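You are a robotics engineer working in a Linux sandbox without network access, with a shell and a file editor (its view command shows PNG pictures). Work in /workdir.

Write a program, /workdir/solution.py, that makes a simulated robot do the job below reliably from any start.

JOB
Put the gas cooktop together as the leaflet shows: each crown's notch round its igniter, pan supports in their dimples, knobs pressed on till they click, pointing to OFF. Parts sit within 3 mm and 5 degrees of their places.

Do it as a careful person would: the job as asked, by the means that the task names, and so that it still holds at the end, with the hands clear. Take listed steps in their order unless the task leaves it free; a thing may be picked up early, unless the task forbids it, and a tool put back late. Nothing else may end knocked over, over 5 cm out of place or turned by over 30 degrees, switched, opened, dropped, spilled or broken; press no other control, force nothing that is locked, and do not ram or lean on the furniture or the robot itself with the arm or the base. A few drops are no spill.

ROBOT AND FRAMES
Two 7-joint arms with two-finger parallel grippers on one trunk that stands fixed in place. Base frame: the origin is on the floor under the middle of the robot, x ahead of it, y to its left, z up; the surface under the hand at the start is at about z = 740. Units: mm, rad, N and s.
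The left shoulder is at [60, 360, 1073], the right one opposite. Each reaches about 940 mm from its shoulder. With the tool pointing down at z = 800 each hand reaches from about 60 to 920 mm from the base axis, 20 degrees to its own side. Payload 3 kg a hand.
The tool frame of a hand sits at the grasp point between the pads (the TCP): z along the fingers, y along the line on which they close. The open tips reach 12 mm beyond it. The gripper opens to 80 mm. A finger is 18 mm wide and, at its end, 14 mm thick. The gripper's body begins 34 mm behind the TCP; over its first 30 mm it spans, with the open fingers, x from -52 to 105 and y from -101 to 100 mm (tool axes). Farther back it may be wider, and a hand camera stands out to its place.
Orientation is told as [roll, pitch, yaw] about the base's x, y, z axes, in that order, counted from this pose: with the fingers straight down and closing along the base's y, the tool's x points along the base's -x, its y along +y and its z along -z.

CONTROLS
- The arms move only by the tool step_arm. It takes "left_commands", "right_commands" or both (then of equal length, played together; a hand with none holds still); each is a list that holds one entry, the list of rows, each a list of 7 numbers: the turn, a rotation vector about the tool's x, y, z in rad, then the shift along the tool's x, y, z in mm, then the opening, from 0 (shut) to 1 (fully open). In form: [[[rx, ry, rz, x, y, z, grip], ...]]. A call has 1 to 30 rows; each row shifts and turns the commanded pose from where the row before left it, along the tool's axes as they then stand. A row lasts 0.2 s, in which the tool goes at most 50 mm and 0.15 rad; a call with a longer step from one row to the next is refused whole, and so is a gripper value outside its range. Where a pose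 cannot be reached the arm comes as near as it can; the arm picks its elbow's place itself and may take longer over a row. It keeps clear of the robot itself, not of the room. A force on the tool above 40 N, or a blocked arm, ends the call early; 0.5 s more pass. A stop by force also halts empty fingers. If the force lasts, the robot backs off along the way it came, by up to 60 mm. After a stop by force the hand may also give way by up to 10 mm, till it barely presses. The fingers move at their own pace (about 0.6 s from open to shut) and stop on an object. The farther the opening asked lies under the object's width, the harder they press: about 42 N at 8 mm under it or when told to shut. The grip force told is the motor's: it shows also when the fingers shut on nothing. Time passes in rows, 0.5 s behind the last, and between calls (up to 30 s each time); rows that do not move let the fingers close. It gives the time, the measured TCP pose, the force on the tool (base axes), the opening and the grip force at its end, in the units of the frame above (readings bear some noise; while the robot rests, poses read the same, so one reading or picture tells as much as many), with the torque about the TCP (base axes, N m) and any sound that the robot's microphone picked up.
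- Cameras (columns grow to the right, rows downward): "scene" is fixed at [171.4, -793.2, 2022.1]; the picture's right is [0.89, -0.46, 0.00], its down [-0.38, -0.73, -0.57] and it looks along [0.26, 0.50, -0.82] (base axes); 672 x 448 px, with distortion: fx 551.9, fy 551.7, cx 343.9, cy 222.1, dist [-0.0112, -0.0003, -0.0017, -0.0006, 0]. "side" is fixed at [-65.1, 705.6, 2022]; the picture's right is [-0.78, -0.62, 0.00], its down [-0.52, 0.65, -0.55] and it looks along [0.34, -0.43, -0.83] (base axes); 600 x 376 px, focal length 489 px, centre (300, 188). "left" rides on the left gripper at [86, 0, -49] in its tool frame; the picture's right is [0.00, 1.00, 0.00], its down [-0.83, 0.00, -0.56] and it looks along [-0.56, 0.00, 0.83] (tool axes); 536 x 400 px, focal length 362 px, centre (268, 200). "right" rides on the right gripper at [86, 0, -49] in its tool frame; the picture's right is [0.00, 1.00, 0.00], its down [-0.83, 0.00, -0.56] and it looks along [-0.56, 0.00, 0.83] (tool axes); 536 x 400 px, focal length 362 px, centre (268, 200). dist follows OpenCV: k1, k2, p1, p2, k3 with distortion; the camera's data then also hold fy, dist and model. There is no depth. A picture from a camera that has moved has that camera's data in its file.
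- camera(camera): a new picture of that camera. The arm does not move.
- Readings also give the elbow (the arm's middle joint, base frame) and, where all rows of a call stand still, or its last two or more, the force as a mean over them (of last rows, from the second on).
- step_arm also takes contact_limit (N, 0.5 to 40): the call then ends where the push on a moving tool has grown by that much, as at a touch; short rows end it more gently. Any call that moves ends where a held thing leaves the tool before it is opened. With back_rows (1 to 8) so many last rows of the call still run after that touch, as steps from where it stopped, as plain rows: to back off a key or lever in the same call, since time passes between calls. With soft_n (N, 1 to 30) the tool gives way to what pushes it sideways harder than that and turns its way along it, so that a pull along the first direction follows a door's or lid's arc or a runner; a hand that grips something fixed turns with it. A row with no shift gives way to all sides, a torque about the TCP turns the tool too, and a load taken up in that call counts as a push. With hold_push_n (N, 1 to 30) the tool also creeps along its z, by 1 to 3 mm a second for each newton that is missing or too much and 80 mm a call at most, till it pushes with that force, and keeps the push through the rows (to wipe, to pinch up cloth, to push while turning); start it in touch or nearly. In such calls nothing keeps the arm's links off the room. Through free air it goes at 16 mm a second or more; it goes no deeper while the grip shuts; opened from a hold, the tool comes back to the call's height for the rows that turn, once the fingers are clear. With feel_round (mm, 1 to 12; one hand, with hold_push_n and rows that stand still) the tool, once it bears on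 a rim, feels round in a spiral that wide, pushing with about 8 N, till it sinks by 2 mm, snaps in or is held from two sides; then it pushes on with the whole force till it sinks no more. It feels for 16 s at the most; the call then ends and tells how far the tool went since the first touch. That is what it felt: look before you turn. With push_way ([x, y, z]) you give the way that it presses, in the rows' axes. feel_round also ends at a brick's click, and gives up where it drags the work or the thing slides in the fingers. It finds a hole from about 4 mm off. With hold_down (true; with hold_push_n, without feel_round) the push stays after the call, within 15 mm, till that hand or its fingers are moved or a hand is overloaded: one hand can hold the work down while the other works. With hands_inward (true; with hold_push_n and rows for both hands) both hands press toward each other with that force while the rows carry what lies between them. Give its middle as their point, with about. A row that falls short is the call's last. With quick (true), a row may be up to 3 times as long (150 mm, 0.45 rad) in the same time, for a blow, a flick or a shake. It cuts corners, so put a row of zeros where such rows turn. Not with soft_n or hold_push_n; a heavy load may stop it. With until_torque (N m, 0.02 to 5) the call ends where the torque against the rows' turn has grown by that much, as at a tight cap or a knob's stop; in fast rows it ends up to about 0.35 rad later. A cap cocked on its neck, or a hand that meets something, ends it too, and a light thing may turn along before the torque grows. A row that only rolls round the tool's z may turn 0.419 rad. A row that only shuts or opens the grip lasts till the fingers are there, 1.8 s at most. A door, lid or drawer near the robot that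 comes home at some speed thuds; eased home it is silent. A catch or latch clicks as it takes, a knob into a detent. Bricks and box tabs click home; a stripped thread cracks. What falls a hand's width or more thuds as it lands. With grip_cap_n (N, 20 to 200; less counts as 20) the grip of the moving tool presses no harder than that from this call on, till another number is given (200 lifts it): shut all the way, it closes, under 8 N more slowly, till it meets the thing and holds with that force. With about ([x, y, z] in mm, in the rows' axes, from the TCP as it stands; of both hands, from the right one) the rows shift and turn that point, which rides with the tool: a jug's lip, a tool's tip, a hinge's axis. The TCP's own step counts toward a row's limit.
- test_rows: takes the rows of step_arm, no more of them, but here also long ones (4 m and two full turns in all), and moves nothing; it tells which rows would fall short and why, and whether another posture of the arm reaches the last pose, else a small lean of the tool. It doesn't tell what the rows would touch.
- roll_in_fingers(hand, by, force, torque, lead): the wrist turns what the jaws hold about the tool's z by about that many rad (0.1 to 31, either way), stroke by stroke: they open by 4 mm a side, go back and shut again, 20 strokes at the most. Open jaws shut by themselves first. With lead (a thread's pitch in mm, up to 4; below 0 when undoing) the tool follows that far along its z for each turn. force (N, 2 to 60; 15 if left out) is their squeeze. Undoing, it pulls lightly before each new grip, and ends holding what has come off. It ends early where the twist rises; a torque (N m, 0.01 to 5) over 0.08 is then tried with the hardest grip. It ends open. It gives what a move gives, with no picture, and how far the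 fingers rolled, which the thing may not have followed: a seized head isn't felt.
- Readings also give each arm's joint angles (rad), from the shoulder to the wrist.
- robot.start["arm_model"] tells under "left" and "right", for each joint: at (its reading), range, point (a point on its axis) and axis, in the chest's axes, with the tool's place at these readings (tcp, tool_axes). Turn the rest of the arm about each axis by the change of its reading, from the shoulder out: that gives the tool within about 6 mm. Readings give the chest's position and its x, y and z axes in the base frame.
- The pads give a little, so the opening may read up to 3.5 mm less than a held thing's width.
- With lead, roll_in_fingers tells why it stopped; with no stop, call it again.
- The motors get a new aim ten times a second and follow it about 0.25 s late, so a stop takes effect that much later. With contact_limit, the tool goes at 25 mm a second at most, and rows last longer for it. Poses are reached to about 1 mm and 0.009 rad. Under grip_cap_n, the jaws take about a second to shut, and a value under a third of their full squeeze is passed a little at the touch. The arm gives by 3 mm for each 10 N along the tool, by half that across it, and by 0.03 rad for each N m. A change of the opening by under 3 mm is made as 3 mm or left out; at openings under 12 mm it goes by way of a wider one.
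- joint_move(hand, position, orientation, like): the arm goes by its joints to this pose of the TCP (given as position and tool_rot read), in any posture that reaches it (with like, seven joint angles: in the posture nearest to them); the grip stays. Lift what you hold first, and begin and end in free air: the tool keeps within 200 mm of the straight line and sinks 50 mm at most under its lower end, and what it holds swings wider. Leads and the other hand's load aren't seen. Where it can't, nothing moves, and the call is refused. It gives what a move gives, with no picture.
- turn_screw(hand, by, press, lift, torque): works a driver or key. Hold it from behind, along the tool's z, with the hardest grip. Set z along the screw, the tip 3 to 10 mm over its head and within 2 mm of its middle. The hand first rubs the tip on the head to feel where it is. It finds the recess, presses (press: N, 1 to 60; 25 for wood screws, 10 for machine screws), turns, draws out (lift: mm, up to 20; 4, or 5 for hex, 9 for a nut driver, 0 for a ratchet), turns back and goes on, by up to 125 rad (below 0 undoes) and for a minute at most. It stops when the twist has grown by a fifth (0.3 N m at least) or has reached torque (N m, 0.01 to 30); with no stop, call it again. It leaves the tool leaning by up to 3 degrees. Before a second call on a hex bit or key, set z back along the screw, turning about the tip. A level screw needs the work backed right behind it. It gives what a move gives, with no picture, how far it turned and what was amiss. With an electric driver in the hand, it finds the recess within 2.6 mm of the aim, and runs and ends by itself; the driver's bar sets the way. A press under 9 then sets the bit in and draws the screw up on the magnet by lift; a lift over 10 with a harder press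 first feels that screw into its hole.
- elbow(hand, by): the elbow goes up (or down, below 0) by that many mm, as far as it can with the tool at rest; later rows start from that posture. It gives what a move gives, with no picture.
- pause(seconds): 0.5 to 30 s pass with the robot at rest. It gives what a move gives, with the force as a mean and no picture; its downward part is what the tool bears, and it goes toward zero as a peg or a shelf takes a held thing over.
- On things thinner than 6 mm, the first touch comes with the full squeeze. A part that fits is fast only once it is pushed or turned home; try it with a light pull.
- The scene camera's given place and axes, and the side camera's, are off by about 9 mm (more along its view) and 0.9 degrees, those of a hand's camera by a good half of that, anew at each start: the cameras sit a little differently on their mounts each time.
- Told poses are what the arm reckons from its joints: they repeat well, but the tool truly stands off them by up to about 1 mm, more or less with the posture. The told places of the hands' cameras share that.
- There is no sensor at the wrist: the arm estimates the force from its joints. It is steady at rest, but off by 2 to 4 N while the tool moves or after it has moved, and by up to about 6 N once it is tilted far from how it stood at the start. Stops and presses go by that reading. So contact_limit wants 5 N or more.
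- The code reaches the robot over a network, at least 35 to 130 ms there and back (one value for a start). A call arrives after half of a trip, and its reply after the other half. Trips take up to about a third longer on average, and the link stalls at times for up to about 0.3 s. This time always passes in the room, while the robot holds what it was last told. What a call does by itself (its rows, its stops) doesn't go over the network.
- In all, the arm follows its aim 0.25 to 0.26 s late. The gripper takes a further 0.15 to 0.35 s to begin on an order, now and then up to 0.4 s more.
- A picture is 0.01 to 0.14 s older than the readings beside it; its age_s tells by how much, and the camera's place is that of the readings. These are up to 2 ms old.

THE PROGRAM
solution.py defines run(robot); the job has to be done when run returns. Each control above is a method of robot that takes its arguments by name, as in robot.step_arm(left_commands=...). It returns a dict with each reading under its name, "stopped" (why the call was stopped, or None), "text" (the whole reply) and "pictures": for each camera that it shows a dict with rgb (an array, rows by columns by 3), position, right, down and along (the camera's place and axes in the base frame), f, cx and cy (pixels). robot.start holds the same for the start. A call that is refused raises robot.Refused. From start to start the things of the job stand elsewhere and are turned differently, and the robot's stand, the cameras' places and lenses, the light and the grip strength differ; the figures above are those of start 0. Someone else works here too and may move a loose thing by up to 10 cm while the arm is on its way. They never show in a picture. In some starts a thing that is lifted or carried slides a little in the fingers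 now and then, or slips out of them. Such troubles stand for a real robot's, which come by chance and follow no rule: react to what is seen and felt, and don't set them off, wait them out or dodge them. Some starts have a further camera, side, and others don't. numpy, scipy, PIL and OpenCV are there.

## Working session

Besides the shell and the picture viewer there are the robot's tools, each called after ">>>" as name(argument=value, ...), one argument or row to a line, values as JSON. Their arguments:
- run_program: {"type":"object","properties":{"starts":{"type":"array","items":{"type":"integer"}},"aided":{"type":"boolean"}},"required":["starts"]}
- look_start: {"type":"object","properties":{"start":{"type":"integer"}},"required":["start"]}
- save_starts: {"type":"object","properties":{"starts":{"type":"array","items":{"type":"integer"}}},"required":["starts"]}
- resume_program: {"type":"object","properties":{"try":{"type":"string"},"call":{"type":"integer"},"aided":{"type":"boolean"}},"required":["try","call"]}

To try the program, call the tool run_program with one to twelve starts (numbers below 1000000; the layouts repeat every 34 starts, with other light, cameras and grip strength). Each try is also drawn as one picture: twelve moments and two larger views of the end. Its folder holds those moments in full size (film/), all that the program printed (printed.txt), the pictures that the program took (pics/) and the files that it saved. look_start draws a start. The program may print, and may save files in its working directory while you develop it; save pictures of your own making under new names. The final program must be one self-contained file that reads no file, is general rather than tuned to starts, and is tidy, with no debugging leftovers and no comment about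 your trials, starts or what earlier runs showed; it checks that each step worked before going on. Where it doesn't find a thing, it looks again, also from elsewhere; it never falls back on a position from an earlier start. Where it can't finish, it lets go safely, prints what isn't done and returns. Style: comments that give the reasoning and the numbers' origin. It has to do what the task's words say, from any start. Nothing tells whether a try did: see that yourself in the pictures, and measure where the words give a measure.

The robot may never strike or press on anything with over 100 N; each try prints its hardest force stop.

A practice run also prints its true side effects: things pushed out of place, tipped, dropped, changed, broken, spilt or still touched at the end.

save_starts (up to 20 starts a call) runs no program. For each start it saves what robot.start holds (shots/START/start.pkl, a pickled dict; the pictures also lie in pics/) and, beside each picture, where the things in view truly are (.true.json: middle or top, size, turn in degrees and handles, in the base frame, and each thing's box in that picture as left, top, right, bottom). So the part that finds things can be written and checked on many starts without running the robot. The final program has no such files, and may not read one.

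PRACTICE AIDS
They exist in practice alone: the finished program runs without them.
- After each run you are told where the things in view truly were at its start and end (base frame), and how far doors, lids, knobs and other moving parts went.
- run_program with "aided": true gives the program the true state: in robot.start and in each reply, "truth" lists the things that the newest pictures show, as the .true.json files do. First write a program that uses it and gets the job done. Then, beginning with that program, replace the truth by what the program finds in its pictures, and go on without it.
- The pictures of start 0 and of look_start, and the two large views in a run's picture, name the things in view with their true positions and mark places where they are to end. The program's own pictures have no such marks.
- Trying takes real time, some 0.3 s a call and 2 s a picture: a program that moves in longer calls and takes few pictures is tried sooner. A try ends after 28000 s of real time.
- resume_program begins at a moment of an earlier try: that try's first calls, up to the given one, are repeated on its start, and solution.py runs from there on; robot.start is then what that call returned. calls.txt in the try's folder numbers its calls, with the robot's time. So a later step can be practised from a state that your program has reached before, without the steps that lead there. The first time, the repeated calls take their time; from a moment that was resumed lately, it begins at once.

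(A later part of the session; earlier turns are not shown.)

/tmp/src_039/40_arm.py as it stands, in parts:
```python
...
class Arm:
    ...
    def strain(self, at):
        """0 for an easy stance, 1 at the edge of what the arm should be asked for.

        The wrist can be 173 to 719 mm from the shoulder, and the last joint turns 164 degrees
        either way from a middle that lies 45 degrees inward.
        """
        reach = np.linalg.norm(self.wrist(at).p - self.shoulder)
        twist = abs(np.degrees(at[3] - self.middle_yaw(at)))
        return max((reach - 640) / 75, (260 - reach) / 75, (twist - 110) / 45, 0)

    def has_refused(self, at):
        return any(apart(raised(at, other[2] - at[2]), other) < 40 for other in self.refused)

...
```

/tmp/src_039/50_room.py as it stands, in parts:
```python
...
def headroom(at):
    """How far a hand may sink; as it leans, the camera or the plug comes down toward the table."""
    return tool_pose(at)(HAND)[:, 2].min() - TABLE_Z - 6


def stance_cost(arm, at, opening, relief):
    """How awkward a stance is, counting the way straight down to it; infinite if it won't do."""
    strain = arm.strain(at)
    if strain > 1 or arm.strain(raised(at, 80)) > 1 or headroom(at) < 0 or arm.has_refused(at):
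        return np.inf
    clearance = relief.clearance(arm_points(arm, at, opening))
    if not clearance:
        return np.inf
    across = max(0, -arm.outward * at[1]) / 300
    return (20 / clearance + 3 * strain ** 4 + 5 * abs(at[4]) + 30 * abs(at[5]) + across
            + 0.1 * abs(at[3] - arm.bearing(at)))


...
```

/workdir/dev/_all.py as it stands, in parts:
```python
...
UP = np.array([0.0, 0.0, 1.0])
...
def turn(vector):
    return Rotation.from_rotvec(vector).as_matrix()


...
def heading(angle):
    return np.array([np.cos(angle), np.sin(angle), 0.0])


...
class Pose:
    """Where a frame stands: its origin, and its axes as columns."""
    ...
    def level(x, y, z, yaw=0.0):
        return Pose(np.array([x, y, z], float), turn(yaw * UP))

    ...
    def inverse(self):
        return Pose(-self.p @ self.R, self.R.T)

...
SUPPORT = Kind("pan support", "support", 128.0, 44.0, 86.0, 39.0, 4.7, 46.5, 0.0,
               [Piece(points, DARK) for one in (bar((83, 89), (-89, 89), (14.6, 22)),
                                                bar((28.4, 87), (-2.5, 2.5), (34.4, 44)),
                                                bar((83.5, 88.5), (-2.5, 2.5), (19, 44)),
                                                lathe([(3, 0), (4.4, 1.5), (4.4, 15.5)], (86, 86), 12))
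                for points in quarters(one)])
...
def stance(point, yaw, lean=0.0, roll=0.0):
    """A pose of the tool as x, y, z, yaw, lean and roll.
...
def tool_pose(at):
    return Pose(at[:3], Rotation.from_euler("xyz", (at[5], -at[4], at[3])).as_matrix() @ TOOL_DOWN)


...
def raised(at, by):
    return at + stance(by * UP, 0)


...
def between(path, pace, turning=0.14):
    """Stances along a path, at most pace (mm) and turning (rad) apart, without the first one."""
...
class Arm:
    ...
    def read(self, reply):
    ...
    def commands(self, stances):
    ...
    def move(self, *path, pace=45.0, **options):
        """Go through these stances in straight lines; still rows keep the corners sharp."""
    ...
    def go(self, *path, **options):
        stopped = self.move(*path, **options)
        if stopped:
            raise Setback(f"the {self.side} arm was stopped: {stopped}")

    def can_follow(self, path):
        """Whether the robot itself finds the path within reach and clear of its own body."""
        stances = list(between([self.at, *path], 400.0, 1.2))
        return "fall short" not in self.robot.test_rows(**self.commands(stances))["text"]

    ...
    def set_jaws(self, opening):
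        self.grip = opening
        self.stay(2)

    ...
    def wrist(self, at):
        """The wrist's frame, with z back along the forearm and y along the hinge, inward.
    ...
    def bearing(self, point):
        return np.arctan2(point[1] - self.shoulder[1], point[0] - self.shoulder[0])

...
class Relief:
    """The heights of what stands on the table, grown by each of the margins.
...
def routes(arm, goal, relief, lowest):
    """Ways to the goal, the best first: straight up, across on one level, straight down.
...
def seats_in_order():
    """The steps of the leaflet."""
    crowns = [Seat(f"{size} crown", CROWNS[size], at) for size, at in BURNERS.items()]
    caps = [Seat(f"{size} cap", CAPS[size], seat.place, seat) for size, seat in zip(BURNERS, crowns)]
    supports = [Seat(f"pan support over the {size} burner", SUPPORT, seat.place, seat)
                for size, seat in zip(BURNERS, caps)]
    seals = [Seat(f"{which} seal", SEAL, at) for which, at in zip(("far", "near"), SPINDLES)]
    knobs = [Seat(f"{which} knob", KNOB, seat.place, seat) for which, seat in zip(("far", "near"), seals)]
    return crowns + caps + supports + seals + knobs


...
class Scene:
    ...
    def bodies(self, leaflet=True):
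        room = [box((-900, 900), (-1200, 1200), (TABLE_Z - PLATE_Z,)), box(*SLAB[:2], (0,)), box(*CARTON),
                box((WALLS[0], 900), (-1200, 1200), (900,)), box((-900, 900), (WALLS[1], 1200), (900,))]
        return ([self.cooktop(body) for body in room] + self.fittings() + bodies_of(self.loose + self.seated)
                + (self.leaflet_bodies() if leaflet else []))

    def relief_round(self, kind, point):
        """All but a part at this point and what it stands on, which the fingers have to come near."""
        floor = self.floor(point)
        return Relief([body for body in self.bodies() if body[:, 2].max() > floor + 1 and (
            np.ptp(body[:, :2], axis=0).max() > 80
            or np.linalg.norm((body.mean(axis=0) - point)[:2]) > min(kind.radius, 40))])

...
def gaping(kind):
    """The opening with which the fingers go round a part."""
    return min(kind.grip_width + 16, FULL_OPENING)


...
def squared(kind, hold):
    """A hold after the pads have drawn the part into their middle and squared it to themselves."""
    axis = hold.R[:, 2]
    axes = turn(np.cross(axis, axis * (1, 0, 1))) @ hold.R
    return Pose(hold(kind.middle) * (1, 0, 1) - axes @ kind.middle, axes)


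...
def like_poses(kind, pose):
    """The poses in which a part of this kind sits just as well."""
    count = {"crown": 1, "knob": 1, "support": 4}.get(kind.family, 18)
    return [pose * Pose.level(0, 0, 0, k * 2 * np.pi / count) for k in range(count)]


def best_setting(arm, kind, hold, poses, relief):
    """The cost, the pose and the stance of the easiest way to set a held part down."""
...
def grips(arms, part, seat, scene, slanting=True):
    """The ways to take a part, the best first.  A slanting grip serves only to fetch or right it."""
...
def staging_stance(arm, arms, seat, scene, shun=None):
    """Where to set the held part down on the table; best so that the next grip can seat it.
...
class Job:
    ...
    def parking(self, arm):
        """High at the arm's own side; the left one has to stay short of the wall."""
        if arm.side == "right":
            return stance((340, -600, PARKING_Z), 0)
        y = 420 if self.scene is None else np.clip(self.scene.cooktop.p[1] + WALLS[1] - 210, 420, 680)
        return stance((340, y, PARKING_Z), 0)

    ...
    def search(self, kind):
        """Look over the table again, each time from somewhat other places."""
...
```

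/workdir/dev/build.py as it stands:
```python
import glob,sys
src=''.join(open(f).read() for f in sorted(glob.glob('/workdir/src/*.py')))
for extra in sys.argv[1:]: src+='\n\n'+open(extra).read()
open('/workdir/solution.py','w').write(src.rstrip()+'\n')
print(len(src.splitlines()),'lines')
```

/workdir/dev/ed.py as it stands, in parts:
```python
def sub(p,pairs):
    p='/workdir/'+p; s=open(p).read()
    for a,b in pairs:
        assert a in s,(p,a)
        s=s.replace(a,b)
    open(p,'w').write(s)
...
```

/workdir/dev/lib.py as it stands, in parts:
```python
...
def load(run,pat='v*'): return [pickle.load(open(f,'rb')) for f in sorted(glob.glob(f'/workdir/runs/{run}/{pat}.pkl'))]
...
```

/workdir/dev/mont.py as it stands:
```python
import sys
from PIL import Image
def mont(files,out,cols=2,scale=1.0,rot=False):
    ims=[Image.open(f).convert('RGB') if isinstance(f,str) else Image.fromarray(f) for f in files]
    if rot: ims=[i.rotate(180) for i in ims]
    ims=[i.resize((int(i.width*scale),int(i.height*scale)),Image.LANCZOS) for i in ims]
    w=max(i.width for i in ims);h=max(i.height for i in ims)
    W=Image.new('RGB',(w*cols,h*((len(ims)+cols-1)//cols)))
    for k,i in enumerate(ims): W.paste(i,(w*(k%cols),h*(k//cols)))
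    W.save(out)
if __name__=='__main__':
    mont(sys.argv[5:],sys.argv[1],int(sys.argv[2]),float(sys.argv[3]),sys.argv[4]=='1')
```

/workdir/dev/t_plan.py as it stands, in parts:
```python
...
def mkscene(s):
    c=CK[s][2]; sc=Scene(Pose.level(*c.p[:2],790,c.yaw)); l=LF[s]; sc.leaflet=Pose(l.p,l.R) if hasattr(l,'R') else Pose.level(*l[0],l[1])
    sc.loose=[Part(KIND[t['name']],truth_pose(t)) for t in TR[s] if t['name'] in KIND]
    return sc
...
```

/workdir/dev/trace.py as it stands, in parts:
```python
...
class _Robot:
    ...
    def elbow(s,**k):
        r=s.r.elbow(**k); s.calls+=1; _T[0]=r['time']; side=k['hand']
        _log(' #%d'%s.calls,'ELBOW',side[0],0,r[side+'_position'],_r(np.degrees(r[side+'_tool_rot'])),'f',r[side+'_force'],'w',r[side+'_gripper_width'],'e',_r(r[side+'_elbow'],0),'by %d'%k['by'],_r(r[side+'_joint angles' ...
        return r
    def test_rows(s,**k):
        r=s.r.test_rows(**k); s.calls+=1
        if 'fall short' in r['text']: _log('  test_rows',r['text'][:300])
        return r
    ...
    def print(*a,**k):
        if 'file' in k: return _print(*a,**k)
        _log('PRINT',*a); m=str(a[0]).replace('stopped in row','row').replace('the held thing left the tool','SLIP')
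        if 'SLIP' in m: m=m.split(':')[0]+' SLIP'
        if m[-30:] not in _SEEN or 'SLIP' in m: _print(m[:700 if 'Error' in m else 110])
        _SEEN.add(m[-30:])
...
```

>>> resume_program(
  try="041_start321",
  call=187,
  aided=false,
)

```text
start 321: the program ran to its end; ended at 266 s after 10 calls; force stops 0; side effects: gh support1 is still touched; picture: runs/042_start321/film.png
truly, at the start (base frame, mm): large burner crown middle [647.0, 508.0, 751.0], turned 85.0 degrees; large burner cap middle [498.0, 569.0, 746.0], turned -113.0 degrees; pan support middle [312.0, 560.0, 762.0], turned -174.0 degrees; spindle seal middle [781.0, -119.0, 744.0], turned 35.0 degrees; small burner crown middle [602.0, -456.0, 751.0], turned -159.0 degrees; small burner cap middle [464.0, -406.0, 746.0], turned 93.0 degrees; pan support middle [311.0, -259.0, 762.0], turned -102.0 degrees; spindle seal middle [550.0, -224.0, 744.0], turned 121.0 degrees; cooktop knob middle [525.0, -319.0, 753.0], turned 120.0 degrees; cooktop knob middle [640.0, -113.0, 753.0], turned 7.0 degrees; leaflet middle [768.0, 176.0, 873.0], turned -77.0 degrees
truly, at the end (base frame, mm): large burner crown middle [405.0, 260.0, 804.0], turned -91.0 degrees; large burner cap middle [406.0, 260.0, 816.0], turned -153.0 degrees; pan support middle [405.0, 260.0, 812.0], turned 90.0 degrees; spindle seal middle [781.0, -119.0, 744.0], turned 35.0 degrees; small burner crown middle [406.0, 65.0, 804.0], turned -90.0 degrees; small burner cap middle [406.0, 65.0, 816.0], turned 153.0 degrees; pan support middle [311.0, -259.0, 762.0], turned -102.0 degrees; spindle seal middle [550.0, -224.0, 744.0], turned 121.0 degrees; cooktop knob middle [525.0, -319.0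, 753.0], turned 120.0 degrees; cooktop knob middle [640.0, -113.0, 753.0], turned 7.0 degrees
q [2.833, -0.188, -2.625, 2.927, -1.019, 0.099, -0.15] elbow [ 196.  -361.  1370.1] at [ 3.189e+02 -2.217e+02  7.860e+02  1.370e+00  1.000e-02  0.000e+00]
up20 right hand would fall short: row 1 (row 1: the arm would meet the robot's body; short by 15.0 mm and 0.0 rad; another posture of the arm reaches the last pose)
up right hand would fall short: row 1 (row 1: the arm would meet the robot's body; short by 68.0 mm and 0.0 rad; another posture of the arm reaches the last pose)
all right hand would fall short: row 1, 2 (row 1: the arm would meet the robot's body; short by 68.0 mm and 0.0 rad; another posture of the arm reaches the last pose)
out right hand would fall short: row 1 (row 1: the arm would meet the robot's body; short by 68.0 mm and 0.0 rad; another posture of the arm reaches the last pose)
ELBOW 60 [2.831, -0.188, -2.623, 2.927, -1.018, 0.099, -0.152] [ 196.  -361.  1370.1] ght_elbow: [196.0, -361.0, 1370.1] right hand out of reach, approached as far as the arm can: row 1 chest position: [-0.2, -0.1, 1073.0] chest axes: [[1.0, 0.0, 0.0], [0.0, 1.0, 0.0], [0.0, 0.0, 1.0]]
all right hand would fall short: row 1, 2 (row 1: the arm would meet the robot's body; short by 68.0 mm and 0.0 rad; another posture of the arm reaches the last pose)
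ELBOW 60 [2.833, -0.188, -2.625, 2.925, -1.021, 0.101, -0.15] [ 196.  -361.  1370.1] ght_elbow: [196.0, -361.0, 1370.1] right hand out of reach, approached as far as the arm can: row 1 chest position: [-0.2, -0.1, 1073.0] chest axes: [[1.0, 0.0, 0.0], [0.0, 1.0, 0.0], [0.0, 0.0, 1.0]]
all right hand would fall short: row 1, 2 (row 1: the arm would meet the robot's body; short by 68.0 mm and 0.0 rad; another posture of the arm reaches the last pose)
ELBOW -60 [2.536, -0.25, -2.368, 2.897, -1.203, 0.178, -0.021] [ 204.  -389.8 1365. ] ght_elbow: [204.0, -389.8, 1365.0] right hand out of reach, approached as far as the arm can: row 1 chest position: [-0.2, -0.2, 1073.0] chest axes: [[1.0, 0.0, 0.0], [0.0, 1.0, 0.0], [0.0, 0.0, 1.0]]
all right hand would fall short: row 1, 2 (row 1: the arm would meet the robot's body; short by 72.0 mm and 0.0 rad; another posture of the arm reaches the last pose)
```

```bash
cd /workdir && python - <<'EOF'
import pickle,glob,numpy as np
f=sorted(glob.glob('/workdir/shots/*/start.pkl'))[0]
s=pickle.load(open(f,'rb'))
for side in ('right','left'):
    print(side,s['arm_model'][side])
EOF
```

```text
right {'at': [0.15272, -0.16616, 0.09809, 2.40384, 0.02164, 0.90216, 0.23649], 'range': [[-2.86234, 2.86234], [-1.72788, 1.72788], [-2.86234, 2.86234], [0.10472, 3.03687], [-2.86234, 2.86234], [-0.57596, 3.12414], [-3.64774, 2.07694]], 'point': [[60.0, -360.0, 0.0], [60.0, -360.0, 0.0], [8.4, -367.9, 311.7], [87.2, -347.6, 325.2], [429.6, -263.3, 152.3], [429.6, -263.3, 152.3], [515.2, -242.6, 45.3]], 'axis': [[0.0, 0.0, 1.0], [-0.1521, 0.9884, 0.0], [-0.1634, -0.0251, 0.9862], [-0.2468, 0.9689, -0.0162], [0.7634, 0.1841, -0.6191], [-0.2339, 0.9723, 0.0007], [0.0009, 0.001, -1.0]], 'slides': [False, False, False, False, False, False, False], 'tcp':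 [515.3, -242.6, -54.7], 'tool_axes': [[-1.0, 0.0004, -0.0009], [0.0004, 1.0, 0.001], [0.0009, 0.001, -1.0]]}
left {'at': [0.1768, -0.24574, 0.13806, 2.51467, 0.04381, 0.87074, 0.28187], 'range': [[-2.86234, 2.86234], [-1.72788, 1.72788], [-2.86234, 2.86234], [0.10472, 3.03687], [-2.86234, 2.86234], [-0.57596, 3.12414], [-3.64774, 2.07694]], 'point': [[60.0, 360.0, 0.0], [60.0, 360.0, 0.0], [-15.7, 373.5, 306.5], [60.3, 348.4, 326.4], [392.4, 248.3, 142.1], [392.4, 248.3, 142.1], [477.0, 223.7, 35.1]], 'axis': [[0.0, 0.0, -1.0], [0.1758, 0.9844, 0.0], [0.2396, -0.0428, -0.9699], [0.3055, 0.9516, 0.0335], [-0.7347, 0.2132, 0.6441], [0.2787, 0.9604, 0.0], [-0.0003, 0.0001, 1.0]], 'slides': [False, False, False, False, False, False, False], 'tcp': [477.0, 223.7, -64.9], 'tool_axes': [[-1.0, 0.0006, -0.0003], [0.0006, 1.0, -0.0001], [0.0003, -0.0001, -1.0]]}
```

```bash
cd /workdir; cat > dev/winds.py <<'EOF'
import re,glob,sys,numpy as np
rows=[]
for f in sorted(glob.glob('/workdir/runs/03[2379]*/trace.txt')):
    out={'l':[],'r':[]}
    for l in open(f):
        m=re.search(r'ELBOW (\w) .* by \d+ (\[.*?\])',l)
        if m: out[m[1]].append(eval(m[2])); rows.append(eval(m[2]))
    if f.split('/')[3][:3]=='039': print(f.split('/')[3][-3:],'R',' '.join('%.1f'%q[0] for q in out['r']),'| L',' '.join('%.1f'%q[0] for q in out['l']))
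q=np.array(rows); print(len(q)); 
for j in (0,2,4): print(j,np.histogram(np.abs(q[:,j]),[0,.5,1,1.5,2,2.4,2.7,3])[0])
EOF
python dev/winds.py; grep -h "test_rows" runs/03[2379]*/trace.txt | sed 's/.*would fall short: row [0-9, ]*//; s/row [0-9]*: //; s/short by [0-9.]* mm and [0-9.]* rad//' | cut -c1-130 | sort | uniq -c | sort -rn | head
```

```text
238 R  | L -0.2 -0.3
239 R 0.2 -0.3 -0.0 | L -0.3 -0.3
240 R -0.4 0.9 -0.1 | L -0.6 -0.7 -0.3 -2.8 -2.9
241 R  | L -0.1
242 R  | L -0.2 1.0 -0.4
243 R -0.4 -0.2 -0.3 | L -0.4
268 R  | L -0.4
285 R -1.6 -2.0 -2.6 -2.5 -2.3 -2.8 | L 
287 R 0.5 -1.6 -1.7 -2.5 -0.9 -2.5 -2.8 | L -0.5 -0.4 2.5 2.0 0.9
289 R 0.1 0.1 -0.7 -0.0 -0.0 -0.6 | L -0.6
292 R -0.4 0.9 | L 0.8
305 R -0.6 -0.1 -0.8 -1.3 | L -0.4 -2.1 -1.0
216
0 [112  40   8  11  14  13  18]
2 [136  17   4   4  16  16  23]
4 [157  45  13   1   0   0   0]
     35 (the arm would meet the other arm; ; another posture of the arm reaches the last pose)
      9 (the arm would meet the other arm; ; no clear posture reaches the last pose from here; it does with the tool turned by [-0.227, -0
      8 (the arm would meet the other arm; ; no clear posture reaches the last pose from here; it does with the tool turned by [-0.14, -0.
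      7 (the arm would meet the other arm; ; no clear posture reaches the last pose from here; it does with the tool turned by [-0.122, 0.
      4 (the arm would meet the robot's body; ; another posture of the arm reaches the last pose)
      3 (the arm would meet the robot's body; ; no clear posture reaches the last pose from here; it does with the tool turned by [-0.122,
      2 (joint 2, 4 at its end (1 is at the shoulder); ; another posture of the arm reaches the last pose)
      1 (the arm would meet the robot's body; ; no clear posture reaches the last pose from here; it does with the tool turned by [-0.227,
      1 (the arm would meet the robot's body; ; no clear posture reaches the last pose from here; it does with the tool turned by [-0.14, 
      1 (joint 2, 4 at its end (1 is at the shoulder); ; no clear posture reaches the last pose from here; it does with the tool turned by
```

```bash
cd /workdir && cat > dev/exp6.py <<'EOF'
def run(robot):
    arm=Arm(robot,'right'); arm.grip=0
    def t(name,path,pace=400.):
        st=list(between([arm.at,*path],pace,1.2))
        x=robot.test_rows(**arm.commands(st))['text']
        return name+(':NO' if 'fall short' in x else ':ok')
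    out=heading(arm.bearing(arm.at)); goal=stance((444,65,858),0)
    def tests():
        res=[]
        for o in (0,5,10,20,40,70):
            up=arm.at+stance(72*UP+o*out,0)
            res.append(t('o%d'%o,[up])+t('',[up,goal]))
        res.append(t('fine',[raised(arm.at,72)],5.))
        print(' '.join(res))
    tests()
    for by in (-60,-60,-60,-60):
        r=robot.elbow(hand='right',by=by); arm.read(r); print('ELBOW',by,r['right_joint angles'],arm.elbow,np.round(arm.at[:3],1))
        tests()
EOF
python dev/build.py dev/exp6.py
```

```text
2025 lines
```

>>> resume_program(
  try="041_start321",
  call=187,
  aided=false,
)

```text
start 321: the program ran to its end; ended at 271 s after 69 calls; force stops 0; side effects: gh support1 is still touched; picture: runs/043_start321/film.png
truly, at the start (base frame, mm): large burner crown middle [647.0, 508.0, 751.0], turned 85.0 degrees; large burner cap middle [498.0, 569.0, 746.0], turned -113.0 degrees; pan support middle [312.0, 560.0, 762.0], turned -174.0 degrees; spindle seal middle [781.0, -119.0, 744.0], turned 35.0 degrees; small burner crown middle [602.0, -456.0, 751.0], turned -159.0 degrees; small burner cap middle [464.0, -406.0, 746.0], turned 93.0 degrees; pan support middle [311.0, -259.0, 762.0], turned -102.0 degrees; spindle seal middle [550.0, -224.0, 744.0], turned 121.0 degrees; cooktop knob middle [525.0, -319.0, 753.0], turned 120.0 degrees; cooktop knob middle [640.0, -113.0, 753.0], turned 7.0 degrees; leaflet middle [768.0, 176.0, 873.0], turned -77.0 degrees
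truly, at the end (base frame, mm): large burner crown middle [405.0, 260.0, 804.0], turned -91.0 degrees; large burner cap middle [406.0, 260.0, 816.0], turned -153.0 degrees; pan support middle [405.0, 260.0, 812.0], turned 90.0 degrees; spindle seal middle [781.0, -119.0, 744.0], turned 35.0 degrees; small burner crown middle [406.0, 65.0, 804.0], turned -90.0 degrees; small burner cap middle [406.0, 65.0, 816.0], turned 153.0 degrees; pan support middle [311.0, -259.0, 762.0], turned -102.0 degrees; spindle seal middle [550.0, -224.0, 744.0], turned 121.0 degrees; cooktop knob middle [525.0, -319.0, 753.0], turned 120.0 degrees; cooktop knob middle [640.0, -113.0, 753.0], turned 7.0 degrees
o0:NO:NO o5:NO:NO o10:NO:NO o20:NO:NO o40:ok:ok o70:ok:ok fine:NO
ELBOW -60 [2.532, -0.25, -2.367, 2.897, -1.204, 0.178, -0.019] [ 204.1 -390.  1365. ] [ 319.  -221.8  785.9]
o0:NO:NO o5:NO:NO o10:NO:NO o20:NO:NO o40:ok:ok o70:ok:ok fine:NO
ELBOW -60 [2.532, -0.25, -2.367, 2.897, -1.203, 0.178, -0.021] [ 204.1 -390.  1365. ] [ 318.7 -221.9  785.9]
o0:NO:NO o5:NO:NO o10:NO:NO o20:NO:NO o40:ok:ok o70:ok:ok fine:NO
ELBOW -60 [2.532, -0.25, -2.368, 2.897, -1.204, 0.176, -0.021] [ 204.1 -390.  1365. ] [ 318.7 -221.8  785.9]
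o0:NO:NO o5:NO:NO o10:NO:NO o20:NO:NO o40:ok:ok o70:ok:ok fine:NO
ELBOW -60 [2.532, -0.25, -2.368, 2.897, -1.203, 0.178, -0.021] [ 204.1 -390.  1365. ] [ 318.7 -221.8  785.9]
o0:NO:NO o5:NO:NO o10:NO:NO o20:NO:NO o40:ok:ok o70:ok:ok fine:NO
```

```bash
cd /workdir && cat > dev/exp6.py <<'EOF'
def run(robot):
    M=robot.start['arm_model']
    def fk(side,q):
        m=M[side]; P=Pose(np.zeros(3),np.eye(3))
        for k in range(7):
            R=turn(np.array(m['axis'][k])*(q[k]-m['at'][k])); c=np.array(m['point'][k]); P=P*Pose(c-R@c,R)
        return P(m['tcp'])+(0,0,1073)
    arms=[Arm(robot,'right'),Arm(robot,'left')]
    for arm in arms: print(arm.side,robot.start[arm.side+'_joint angles'],arm.elbow,np.round(arm.at,1))
    arm=arms[0]; arm.grip=0
    arm.set_jaws(21)
    arm.move(arm.at+stance(75*UP+45*heading(arm.bearing(arm.at)),0),pace=5.,contact_limit=8)
    arm.go(raised(arm.at,100),stance((615,-360,1100),0))
    r=robot.pause(seconds=.5); q0=np.array(r['right_joint angles']); print('there',q0,r['right_elbow'],r['time'])
    like=q0*(0,0,0,1,0,1,1)
    r=robot.joint_move(hand='right',position=r['right_position'],orientation=r['right_tool_rot'],like=like.tolist())
    q1=np.array(r['right_joint angles']); print('after',q1,r['right_elbow'],r['right_position'],r['time'],r['stopped']); print(r['text'][:1200])
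    print([np.round(fk('right',q0+(q1-q0)*t)).tolist() for t in np.linspace(0,1,5)])
EOF
python dev/build.py dev/exp6.py
```

```text
2025 lines
```

>>> resume_program(
  try="041_start321",
  call=187,
  aided=false,
)

```text
start 321: the program crashed; ended at 265 s after 3 calls; force stops 0; side effects: none; picture: runs/044_start321/film.png
truly, at the start (base frame, mm): large burner crown middle [647.0, 508.0, 751.0], turned 85.0 degrees; large burner cap middle [498.0, 569.0, 746.0], turned -113.0 degrees; pan support middle [312.0, 560.0, 762.0], turned -174.0 degrees; spindle seal middle [781.0, -119.0, 744.0], turned 35.0 degrees; small burner crown middle [602.0, -456.0, 751.0], turned -159.0 degrees; small burner cap middle [464.0, -406.0, 746.0], turned 93.0 degrees; pan support middle [311.0, -259.0, 762.0], turned -102.0 degrees; spindle seal middle [550.0, -224.0, 744.0], turned 121.0 degrees; cooktop knob middle [525.0, -319.0, 753.0], turned 120.0 degrees; cooktop knob middle [640.0, -113.0, 753.0], turned 7.0 degrees; leaflet middle [768.0, 176.0, 873.0], turned -77.0 degrees
truly, at the end (base frame, mm): large burner crown middle [405.0, 260.0, 804.0], turned -91.0 degrees; large burner cap middle [406.0, 260.0, 816.0], turned -153.0 degrees; pan support middle [405.0, 260.0, 812.0], turned 90.0 degrees; spindle seal middle [781.0, -119.0, 744.0], turned 35.0 degrees; small burner crown middle [406.0, 65.0, 804.0], turned -90.0 degrees; small burner cap middle [406.0, 65.0, 816.0], turned 153.0 degrees; pan support middle [311.0, -259.0, 762.0], turned -102.0 degrees; spindle seal middle [550.0, -224.0, 744.0], turned 121.0 degrees; cooktop knob middle [525.0, -319.0, 753.0], turned 120.0 degrees; cooktop knob middle [640.0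, -113.0, 753.0], turned 7.0 degrees
right [2.833, -0.188, -2.625, 2.927, -1.019, 0.099, -0.15] [ 196.  -361.  1370.1] [ 318.9 -221.7  786.     1.4    0.     0. ]
left [1.705, 0.6, -2.512, 2.578, 0.384, 1.101, -1.08] [  91.9  231.  1370.9] [ 339.9  625.3 1058.9   -0.    -0.    -0. ]
Traceback (most recent call last):
  File "solution.py", line 2020, in run
    arm.go(raised(arm.at,100),stance((615,-360,1100),0))
    ~~~~~~^^^^^^^^^^^^^^^^^^^^^^^^^^^^^^^^^^^^^^^^^^^^^^
  File "solution.py", line 866, in go
    raise Setback(f"the {self.side} arm was stopped: {stopped}")
<run_path>.Setback: the right arm was stopped: out of reach
```

```bash
cd /workdir && python - <<'EOF'
s=open('dev/exp6.py').read()
a=s.index("    arm.move(arm.at+stance(75"); b=s.index("    r=robot.pause")
s=s[:a]+'''    def mv(name,*p,**k):
        ok=arm.can_follow(list(p)); x=arm.move(*p,**k); r=robot.pause(seconds=.5)
        print(name,ok,x,np.round(arm.at[:3]),np.round(p[-1][:3]),np.round(r['right_joint angles'],2),r['right_elbow'])
    out=heading(arm.bearing(arm.at))
    mv('diag',arm.at+stance(75*UP+45*out,0),pace=5.,contact_limit=8)
    mv('up',raised(arm.at,50))
    mv('out',arm.at+stance(150*out+20*UP,0))
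    mv('go',stance((615,-360,1100),0))
'''+s[b:]
s=s.replace("    for arm in arms: print(arm.side,robot.start[arm.side+'_joint angles'],arm.elbow,np.round(arm.at,1))\n","")
open('dev/exp6.py','w').write(s)
EOF
python dev/build.py dev/exp6.py
```

```text
2030 lines
```

>>> resume_program(
  try="041_start321",
  call=187,
  aided=false,
)

```text
start 321: the program ran to its end; ended at 279 s after 15 calls; force stops 0; side effects: none; picture: runs/045_start321/film.png
truly, at the start (base frame, mm): large burner crown middle [647.0, 508.0, 751.0], turned 85.0 degrees; large burner cap middle [498.0, 569.0, 746.0], turned -113.0 degrees; pan support middle [312.0, 560.0, 762.0], turned -174.0 degrees; spindle seal middle [781.0, -119.0, 744.0], turned 35.0 degrees; small burner crown middle [602.0, -456.0, 751.0], turned -159.0 degrees; small burner cap middle [464.0, -406.0, 746.0], turned 93.0 degrees; pan support middle [311.0, -259.0, 762.0], turned -102.0 degrees; spindle seal middle [550.0, -224.0, 744.0], turned 121.0 degrees; cooktop knob middle [525.0, -319.0, 753.0], turned 120.0 degrees; cooktop knob middle [640.0, -113.0, 753.0], turned 7.0 degrees; leaflet middle [768.0, 176.0, 873.0], turned -77.0 degrees
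truly, at the end (base frame, mm): large burner crown middle [405.0, 260.0, 804.0], turned -91.0 degrees; large burner cap middle [406.0, 260.0, 816.0], turned -153.0 degrees; pan support middle [405.0, 260.0, 812.0], turned 90.0 degrees; spindle seal middle [781.0, -119.0, 744.0], turned 35.0 degrees; small burner crown middle [406.0, 65.0, 804.0], turned -90.0 degrees; small burner cap middle [406.0, 65.0, 816.0], turned 153.0 degrees; pan support middle [335.0, -256.0, 762.0], turned -106.0 degrees; spindle seal middle [550.0, -224.0, 744.0], turned 121.0 degrees; cooktop knob middle [525.0, -319.0, 753.0], turned 120.0 degrees; cooktop knob middle [640.0, -113.0, 753.0], turned 7.0 degrees
diag True out of reach [ 321. -220.  792.] [ 359. -201.  861.] [ 2.71 -0.17 -2.49  2.94 -0.92  0.12 -0.22] [187.0, -363.0, 1374.0]
up False out of reach [ 322. -220.  792.] [ 321. -220.  842.] [ 2.71 -0.17 -2.49  2.94 -0.92  0.12 -0.22] [187.0, -363.0, 1374.0]
out True None [ 454. -149.  812.] [ 454. -149.  812.] [ 2.55 -0.49 -2.2   2.5  -0.89  0.51 -0.25] [257.0, -412.2, 1328.0]
go True None [ 616. -360. 1101.] [ 615. -360. 1100.] [ 1.6  -0.14 -1.54  1.99 -0.16  1.16  0.11] [144.0, -401.1, 1386.0]
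there [ 1.597 -0.145 -1.546  1.99  -0.157  1.155  0.113] [144.0, -401.1, 1386.0] 275.8
after [ 0.367  0.    -0.368  1.991  0.005  1.145 -0.007] [143.0, -359.8, 1388.8] [616.0, -360.0, 1100.8] 279.2 None
time: 279.2
left_position: [340.4, 625.7, 1058.8]
left_tool_rot: [-0.002, 0.0, -0.003]
left_force: [-0.2, -0.9, 2.0]
left_wrist_torque: [0.09, 0.03, 0.02]
left_gripper_width: 20.7
left_finger_force: 0.1
left_joint angles: [1.703, 0.599, -2.51, 2.576, 0.384, 1.101, -1.079]
left_elbow: [92.1, 230.9, 1371.1]
right_position: [616.0, -360.0, 1100.8]
right_tool_rot: [0.005, -0.005, 0.004]
right_force: [-0.7, -0.8, 0.9]
right_wrist_torque: [0.12, -0.09, 0.0]
right_gripper_width: 20.7
right_finger_force: 0.2
right_joint angles: [0.367, 0.0, -0.368, 1.991, 0.005, 1.145, -0.007]
right_elbow: [143.0, -359.8, 1388.8]
chest position: [-0.2, -0.1, 1073.0]
chest axes: [[1.0, 0.0, 0.0], [0.0, 1.0, 0.0], [0.0, 0.0, 1.0]]
[[615.0, -360.0, 1101.0], [614.0, -361.0, 1119.0], [614.0, -360.0, 1124.0], [614.0, -360.0, 1117.0], [616.0, -360.0, 1101.0]]
```

```bash
cd /workdir && cat > dev/exp6.py <<'EOF'
def run(robot):
    arm=Arm(robot,'right'); arm.grip=21
    def st(name,r): print(name,np.round(arm.at[:3]),np.round(r['right_joint angles'],2),np.round(r['right_elbow']))
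    st('start',robot.start)
    def mv(name,*p,**k):
        x=arm.move(*p,**k); st(name+' '+str(x),robot.pause(seconds=.5))
    def updown():
        base=stance((318.9,-221.7,786.3),np.radians(78.2))
        for z in (50,35,22,10,0,10,22,50,70): mv('z%d'%z,raised(base,z),pace=5.,contact_limit=8)
    updown()
EOF
python dev/build.py dev/exp6.py
```

```text
2017 lines
```

>>> resume_program(
  try="041_start321",
  call=181,
  aided=false,
)

```text
start 321: the program ran to its end; ended at 276 s after 18 calls; force stops 0; side effects: none; picture: runs/046_start321/film.png
truly, at the start (base frame, mm): large burner crown middle [647.0, 508.0, 751.0], turned 85.0 degrees; large burner cap middle [498.0, 569.0, 746.0], turned -113.0 degrees; pan support middle [312.0, 560.0, 762.0], turned -174.0 degrees; spindle seal middle [781.0, -119.0, 744.0], turned 35.0 degrees; small burner crown middle [602.0, -456.0, 751.0], turned -159.0 degrees; small burner cap middle [464.0, -406.0, 746.0], turned 93.0 degrees; pan support middle [311.0, -259.0, 762.0], turned -102.0 degrees; spindle seal middle [550.0, -224.0, 744.0], turned 121.0 degrees; cooktop knob middle [525.0, -319.0, 753.0], turned 120.0 degrees; cooktop knob middle [640.0, -113.0, 753.0], turned 7.0 degrees; leaflet middle [768.0, 176.0, 873.0], turned -77.0 degrees
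truly, at the end (base frame, mm): large burner crown middle [405.0, 260.0, 804.0], turned -91.0 degrees; large burner cap middle [406.0, 260.0, 816.0], turned -153.0 degrees; pan support middle [405.0, 260.0, 812.0], turned 90.0 degrees; spindle seal middle [781.0, -119.0, 744.0], turned 35.0 degrees; small burner crown middle [406.0, 65.0, 804.0], turned -90.0 degrees; small burner cap middle [406.0, 65.0, 816.0], turned 153.0 degrees; pan support middle [311.0, -259.0, 762.0], turned -102.0 degrees; spindle seal middle [550.0, -224.0, 744.0], turned 121.0 degrees; cooktop knob middle [525.0, -319.0, 753.0], turned 120.0 degrees; cooktop knob middle [640.0, -113.0, 753.0], turned 7.0 degrees
start [ 318. -220.  857.] [ 1.42 -0.48 -1.21  2.99 -0.97  0.55 -0.23] [ 118. -490. 1367.]
z50 None [ 319. -221.  836.] [ 1.5  -0.3  -1.27  2.99 -0.88  0.37 -0.27] [ 133. -435. 1382.]
z35 None [ 319. -222.  821.] [ 1.65 -0.16 -1.39  3.   -0.75  0.24 -0.37] [ 144. -390. 1387.]
z22 None [ 320. -222.  809.] [ 2.16 -0.05 -1.79  3.02 -0.38  0.12 -0.62] [ 145. -342. 1388.]
z10 out of reach [ 319. -221.  804.] [ 2.61 -0.05 -2.24  3.01 -0.41  0.1  -0.59] [ 152. -339. 1386.]
z0 None [ 319. -222.  786.] [ 2.88 -0.18 -2.66  2.93 -0.98  0.1  -0.17] [ 194. -356. 1371.]
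z10 None [ 319. -222.  793.] [ 2.82 -0.14 -2.57  2.96 -0.88  0.1  -0.25] [ 181. -354. 1376.]
z22 out of reach [ 319. -222.  793.] [ 2.82 -0.14 -2.57  2.96 -0.88  0.1  -0.25] [ 181. -354. 1376.]
z50 out of reach [ 319. -222.  793.] [ 2.82 -0.14 -2.57  2.96 -0.88  0.1  -0.25] [ 181. -354. 1376.]
z70 out of reach [ 319. -222.  793.] [ 2.82 -0.14 -2.57  2.96 -0.88  0.1  -0.25] [ 181. -354. 1376.]
```

```bash
cd /workdir; cat dev/t_plan.py; sed -n 1,25p dev/lib.py; cat dev/t_move.py; nproc
```

```text
import sys; sys.path.insert(0,'/workdir/dev')
from lib import *
np.set_printoptions(precision=0,suppress=True,linewidth=200)
LF=pickle.load(open('/workdir/dev/lf.pkl','rb'))
class Rb: start=pickle.load(open(sorted(glob.glob('/workdir/shots/*/start.pkl'))[0],'rb'))
def mkscene(s):
    c=CK[s][2]; sc=Scene(Pose.level(*c.p[:2],790,c.yaw)); l=LF[s]; sc.leaflet=Pose(l.p,l.R) if hasattr(l,'R') else Pose.level(*l[0],l[1])
    sc.loose=[Part(KIND[t['name']],truth_pose(t)) for t in TR[s] if t['name'] in KIND]
    return sc
def route(arm,goal,sc,lowest):
    t=time.time(); p=next(routes(arm,goal,Relief(sc.bodies()),lowest),None); arm.at=goal
    return 'NOROUTE' if p is None else 'z%d'%max(a[2] for a in p[:4])
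if __name__=='__main__':
  for s in map(int,sys.argv[1:]):
    t0=time.time(); sc=mkscene(s); arms=[Arm(Rb,'right'),Arm(Rb,'left')]; out=[]
    for a in arms: a.at=stance((330,480*a.outward,900),0)
    for seat in sc.seats:
        for k in range(3):
            opts=[(g,p) for p in sc.loose if p.kind is seat.kind for g in grips(arms,p,seat,sc)[:1]]
            if not opts: out.append(f'{seat.name}: NOGRIP'); break
            g,p=min(opts,key=lambda o:o[0].cost); a=g.arm
            a.grip=a.opening=gaping(p.kind); r1=route(a,raised(g.at,70),sc,870); a.at=g.at
            a.load=p; a.hold=squared(p.kind,tool_pose(g.at).inverse()*p.pose); sc.loose.remove(p); a.grip=a.opening=p.kind.grip_width
            if g.direct:
                c,pose,at=best_setting(a,p.kind,a.hold,like_poses(p.kind,seat.pose(sc.cooktop)),sc.relief_round(p.kind,seat.pose(sc.cooktop).p))
                r2=route(a,raised(at,30),sc,800+p.kind.grip_height); a.at=raised(at,50); a.load=None; p.pose=pose; seat.part=p
                if g.cost>11 or 'NO' in r1+r2 or max(int(r[1:]) for r in (r1,r2) if r[0]=='z')>(1000 if 'crown' in seat.name else 900): out.append(f'{seat.name}: {a.side} cost {g.cost:.0f} {r1} {r2}')
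                break
            st=staging_stance(a,arms,seat,sc)
            if st is None: out.append(f'{seat.name}: NOSTAGE'); a.load=None; break
            r2=route(a,raised(st,30),sc,800+p.kind.grip_height); a.load=None; q=tool_pose(st)*a.hold; p.pose=Pose.level(*q(p.kind.middle)[:2],740,q.yaw); sc.loose.append(p)
            out.append(f'{seat.name}: stage {a.side[0]} {np.degrees(g.at[3:]).round()} c{g.cost:.0f} {r1} {r2}')
    print(s,'%.0fs'%(time.time()-t0),' | '.join(out),flush=True)
import glob,pickle,os,sys,time
sys.path.insert(0,'/workdir/dev')
from mont import mont
_src=''.join(open(f).read() for f in sorted(glob.glob('/workdir/src/*.py')))
open(f'/tmp/_all{os.getpid()}.py','w').write(_src); import shutil; shutil.copy(f'/tmp/_all{os.getpid()}.py',f'/workdir/dev/_t{os.getpid()}'); os.replace(f'/workdir/dev/_t{os.getpid()}','/workdir/dev/_all.py'); os.remove(f'/tmp/_all{os.getpid()}.py')
from _all import *
View.rgb=property(lambda v:(v.levels/2)**2/110-6)
TR=pickle.load(open('/workdir/dev/truth.pkl','rb'))
def load(run,pat='v*'): return [pickle.load(open(f,'rb')) for f in sorted(glob.glob(f'/workdir/runs/{run}/{pat}.pkl'))]
def mkview(v,mount=np.zeros(6)): return View(v['pic'],v['p'],v.get('w',80.),mount)
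def survey_raw(s): return load(os.path.basename(sorted(glob.glob(f'/workdir/runs/0[01]*_start{s+34}'))[0]),'s[0-3]*')
def overlay(view,shape,pose,z=3,crop=True,gamma=.7,im=None,pad=25):
    pl,px,n,e=outline(view,shape,pose,None)
    if im is None: im=cv2.resize((255*(view.rgb/255)**gamma).astype(np.uint8),None,fx=z,fy=z,interpolation=cv2.INTER_CUBIC)
    for p in px: cv2.circle(im,tuple(int(round(((c+.5)*z-.5)*4)) for c in p),3,(0,255,0),-1,shift=2)
    if crop and len(px):
        a=np.maximum((px.min(0)-pad)*z,0).astype(int); b=((px.max(0)+pad)*z).astype(int); im=im[a[1]:b[1],a[0]:b[0]]
    return np.ascontiguousarray(im[::-1,::-1]) if crop is not None else im
CK=pickle.load(open('/workdir/dev/ck.pkl','rb'))
KIND={'large burner crown':CROWNS['large'],'small burner crown':CROWNS['small'],'large burner cap':CAPS['large'],'small burner cap':CAPS['small'],'spindle seal':SEAL,'cooktop knob':KNOB,'pan support':SUPPORT}
def survey(s):
    mL,mR,cL,cR=CK[s]
    if s in(2,20): mR=np.zeros(6)
    return [mkview(v,(mL,mR)[k%2]) for k,v in enumerate(survey_raw(s))],Pose.level(*cL.p[:2],790,cL.yaw)
def truth_pose(t):
import sys; sys.path.insert(0,'/workdir/dev')
from t_plan import *
from multiprocessing import Pool
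def room(arms,part,seat,scene):
    for other in scene.loose:
        if other is not part and np.linalg.norm(other.middle - part.middle) < other.kind.radius + 130:
            rest = replace(scene, loose=[one for one in scene.loose if one is not other])
            if grips(arms, part, seat, rest) and grips(arms, other, scene.empty_seats(other.kind)[0], scene): return 'aside '+other.kind.name
    for by, way in product((60, 100, 45, 30, 150), (1, -1)):
        shift = by * way * scene.cooktop.R[:, 1]
        if leaflet_grip(arms, scene, shift) and grips(arms, part, seat, replace(scene, leaflet=scene.leaflet.shifted(shift))): return 'slide %d'%(by*way)
    return 'STUCK'
def one(s):
    rng=np.random.default_rng(s+int(sys.argv[1])); sc=mkscene(s); arms=[Arm(Rb,'right'),Arm(Rb,'left')]; out=[]; n=0
    for a in arms: a.at=stance((330,480*a.outward,900),0)
    for seat in sc.seats:
        p=min(sc.known(seat.kind),key=lambda p:np.linalg.norm(p.middle-seat.pose(sc.cooktop).p)); home=p.pose; sc.loose.remove(p)
        rel=Relief([b for b in sc.bodies() if b[:,2].max()>741]); sc.loose.append(p); k=0
        for _ in range(40):
            p.pose=home.shifted(rng.uniform(50,100)*heading(rng.uniform(0,7)))
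            if not sc.on_table(p.middle,min(p.kind.radius,90)+10) or rel.clearance(p.pose(part_points(p.kind))*(1,1,0)+(0,0,741))<10: continue
            n+=1;k+=1
            if not grips(arms,p,seat,sc): out.append('%s %s loc%s d%d %s'%(p.kind.name,p.middle[:2],sc.cooktop.inverse()(p.middle)[:2],min(np.linalg.norm((p.middle-a.shoulder)[:2]) for a in arms),room(arms,p,seat,sc)))
            if k==2: break
        sc.loose.remove(p); p.pose=seat.pose(sc.cooktop); seat.part=p
    return '%d n%d %s'%(s,n,' | '.join(out))
if __name__=='__main__':
    with Pool(2) as P:
        for r in P.imap(one,range(34)): print(r,flush=True)
2
```

```bash
cd /workdir && cat > dev/t_fold.py <<'EOF'
import sys; sys.path.insert(0,'/workdir/dev')
from t_plan import *
from multiprocessing import Pool
def reach(a,path): return min(np.linalg.norm(a.wrist(at).p-a.shoulder) for at in [path[0],*between(path,20.,.2)])
def route(arm,goal,sc,lowest):
    p=next(routes(arm,goal,Relief(sc.bodies()),lowest),None); r=-1 if p is None else reach(arm,[arm.at,*p]); arm.at=goal; return r
def one(s):
    sc=mkscene(s); arms=[Arm(Rb,'right'),Arm(Rb,'left')]; out=[]; J=Job.__new__(Job); J.scene=sc
    for a in arms: a.at=J.parking(a)
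    for seat in sc.seats:
        for k in range(3):
            opts=[(g,p) for p in sc.loose if p.kind is seat.kind for g in grips(arms,p,seat,sc)[:1]]
            if not opts: out.append(f'{seat.name}: NOGRIP'); break
            g,p=min(opts,key=lambda o:o[0].cost); a=g.arm
            for b in arms:
                if b is not a: b.at=J.parking(b)
            a.grip=a.opening=gaping(p.kind); r1=route(a,raised(g.at,70),sc,870); a.at=g.at
            a.load=p; a.hold=squared(p.kind,tool_pose(g.at).inverse()*p.pose); sc.loose.remove(p); a.grip=a.opening=p.kind.grip_width
            nm=seat.name.replace('pan support over the','sup').replace(' burner','')
            if g.direct:
                c,pose,at=best_setting(a,p.kind,a.hold,like_poses(p.kind,seat.pose(sc.cooktop)),sc.relief_round(p.kind,seat.pose(sc.cooktop).p))
                r2=route(a,raised(at,30),sc,800+p.kind.grip_height); a.at=raised(at,50); a.load=None; p.pose=pose; seat.part=p
                if min(r1,r2)<245 or a.outward*g.at[1]<-200: out.append(f'{nm} {a.side[0]} y{g.at[1]:.0f} {r1:.0f} {r2:.0f}')
                break
            st=staging_stance(a,arms,seat,sc)
            if st is None: out.append(f'{nm}: NOSTAGE'); a.load=None; break
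            r2=route(a,raised(st,30),sc,800+p.kind.grip_height); a.load=None; q=tool_pose(st)*a.hold; p.pose=Pose.level(*q(p.kind.middle)[:2],740,q.yaw); sc.loose.append(p)
            if min(r1,r2)<245 or p.kind is SUPPORT or g.at[0]<500: out.append(f'{nm} stage {a.side[0]} lean{np.degrees(g.at[4]):.0f} {r1:.0f} {r2:.0f}')
    return '%d %s'%(s,' | '.join(out))
if __name__=='__main__':
    with Pool(2) as P:
        for r in P.imap(one,[int(a) for a in sys.argv[1:]] or range(34)):
            if len(r)>3: print(r,flush=True)
EOF
time timeout 560 python dev/t_fold.py
```

```text
2 sup large l y848 239 301 | sup small l y-18 253 233 | near seal: NOGRIP | near knob l y-26 271 235
3 far knob r y-392 238 239
4 small cap l y-282 308 433 | sup large r y-498 254 237 | sup small l y403 214 214 | near knob r y-302 346 216
6 sup small r y-247 241 268
7 sup large l y478 241 240
10 sup small r y-431 241 241
13 large crown l y451 233 234 | sup small r y-288 194 198
15 sup small r y-221 188 206
16 far knob r y-378 212 213 | near knob r y-429 366 243
17 small crown stage r lean0 206 248 | sup large l y555 234 232 | sup small r y-336 219 221
20 sup small l y-66 281 234 | far seal l y-73 235 379
21 sup large l y447 235 234 | sup small r y-358 228 229
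22 sup large l y306 231 238
23 near knob r y-376 340 217
25 sup small r y-348 225 227
27 sup large l y468 236 237 | near seal r y-385 234 207
28 small crown stage r lean0 302 233 | small crown r y-254 230 231 | sup large l y552 293 233
30 sup large l y549 230 218 | near seal: NOGRIP
32 sup small r y-287 233 246
33 sup large l y486 223 221 | near knob r y-329 312 198
real	2m22.422s
user	4m32.306s
sys	0m3.412s
```

```bash
cd /workdir && cat > /tmp/e.py <<'EOF'
import sys; sys.path.insert(0,'/workdir/dev')
from ed import sub
sub('src/40_arm.py',[
('''        The wrist can be 173 to 719 mm from the shoulder, and the last joint turns 164 degrees
        either way from a middle that lies 45 degrees inward.
''','''        The wrist can be 719 mm from the shoulder at most, and at 205 mm the arm folds onto itself.
        The last joint turns 164 degrees either way from a middle that lies 45 degrees inward.
'''),
("(260 - reach) / 75","(280 - reach) / 60")])
sub('src/50_room.py',[
('''    strain = arm.strain(at)
    if strain > 1 or arm.strain(raised(at, 80)) > 1 or headroom(at) < 0 or arm.has_refused(at):
''','''    strain = max(arm.strain(at), arm.strain(raised(at, 80)))
    if strain > 1 or headroom(at) < 0 or arm.has_refused(at):
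''')])
EOF
python /tmp/e.py && time timeout 560 python dev/t_fold.py
```

```text
2 sup large l y848 239 301 | near seal: NOGRIP | near knob l y-26 271 235
3 near knob r y-392 238 239
4 small cap l y-282 308 433 | sup large r y-498 254 237 | sup small r y372 560 359
6 sup small r y-247 241 268
7 sup large l y478 241 240
8 sup large l y501 285 233
10 sup small r y-431 241 241
13 large crown l y451 233 234 | sup small l y-237 308 337
15 sup small l y-221 307 335
16 far knob stage r lean16 239 256 | near knob r y-429 366 243
17 small crown stage r lean0 245 248 | sup large l y555 234 232 | sup small l y-328 307 335
21 sup small l y447 235 232
25 sup small l y-348 368 403
27 sup small l y468 236 234
28 sup large l y552 293 233
30 near seal: NOGRIP
33 sup small l y486 223 219
real	2m46.147s
user	5m16.030s
sys	0m3.150s
```

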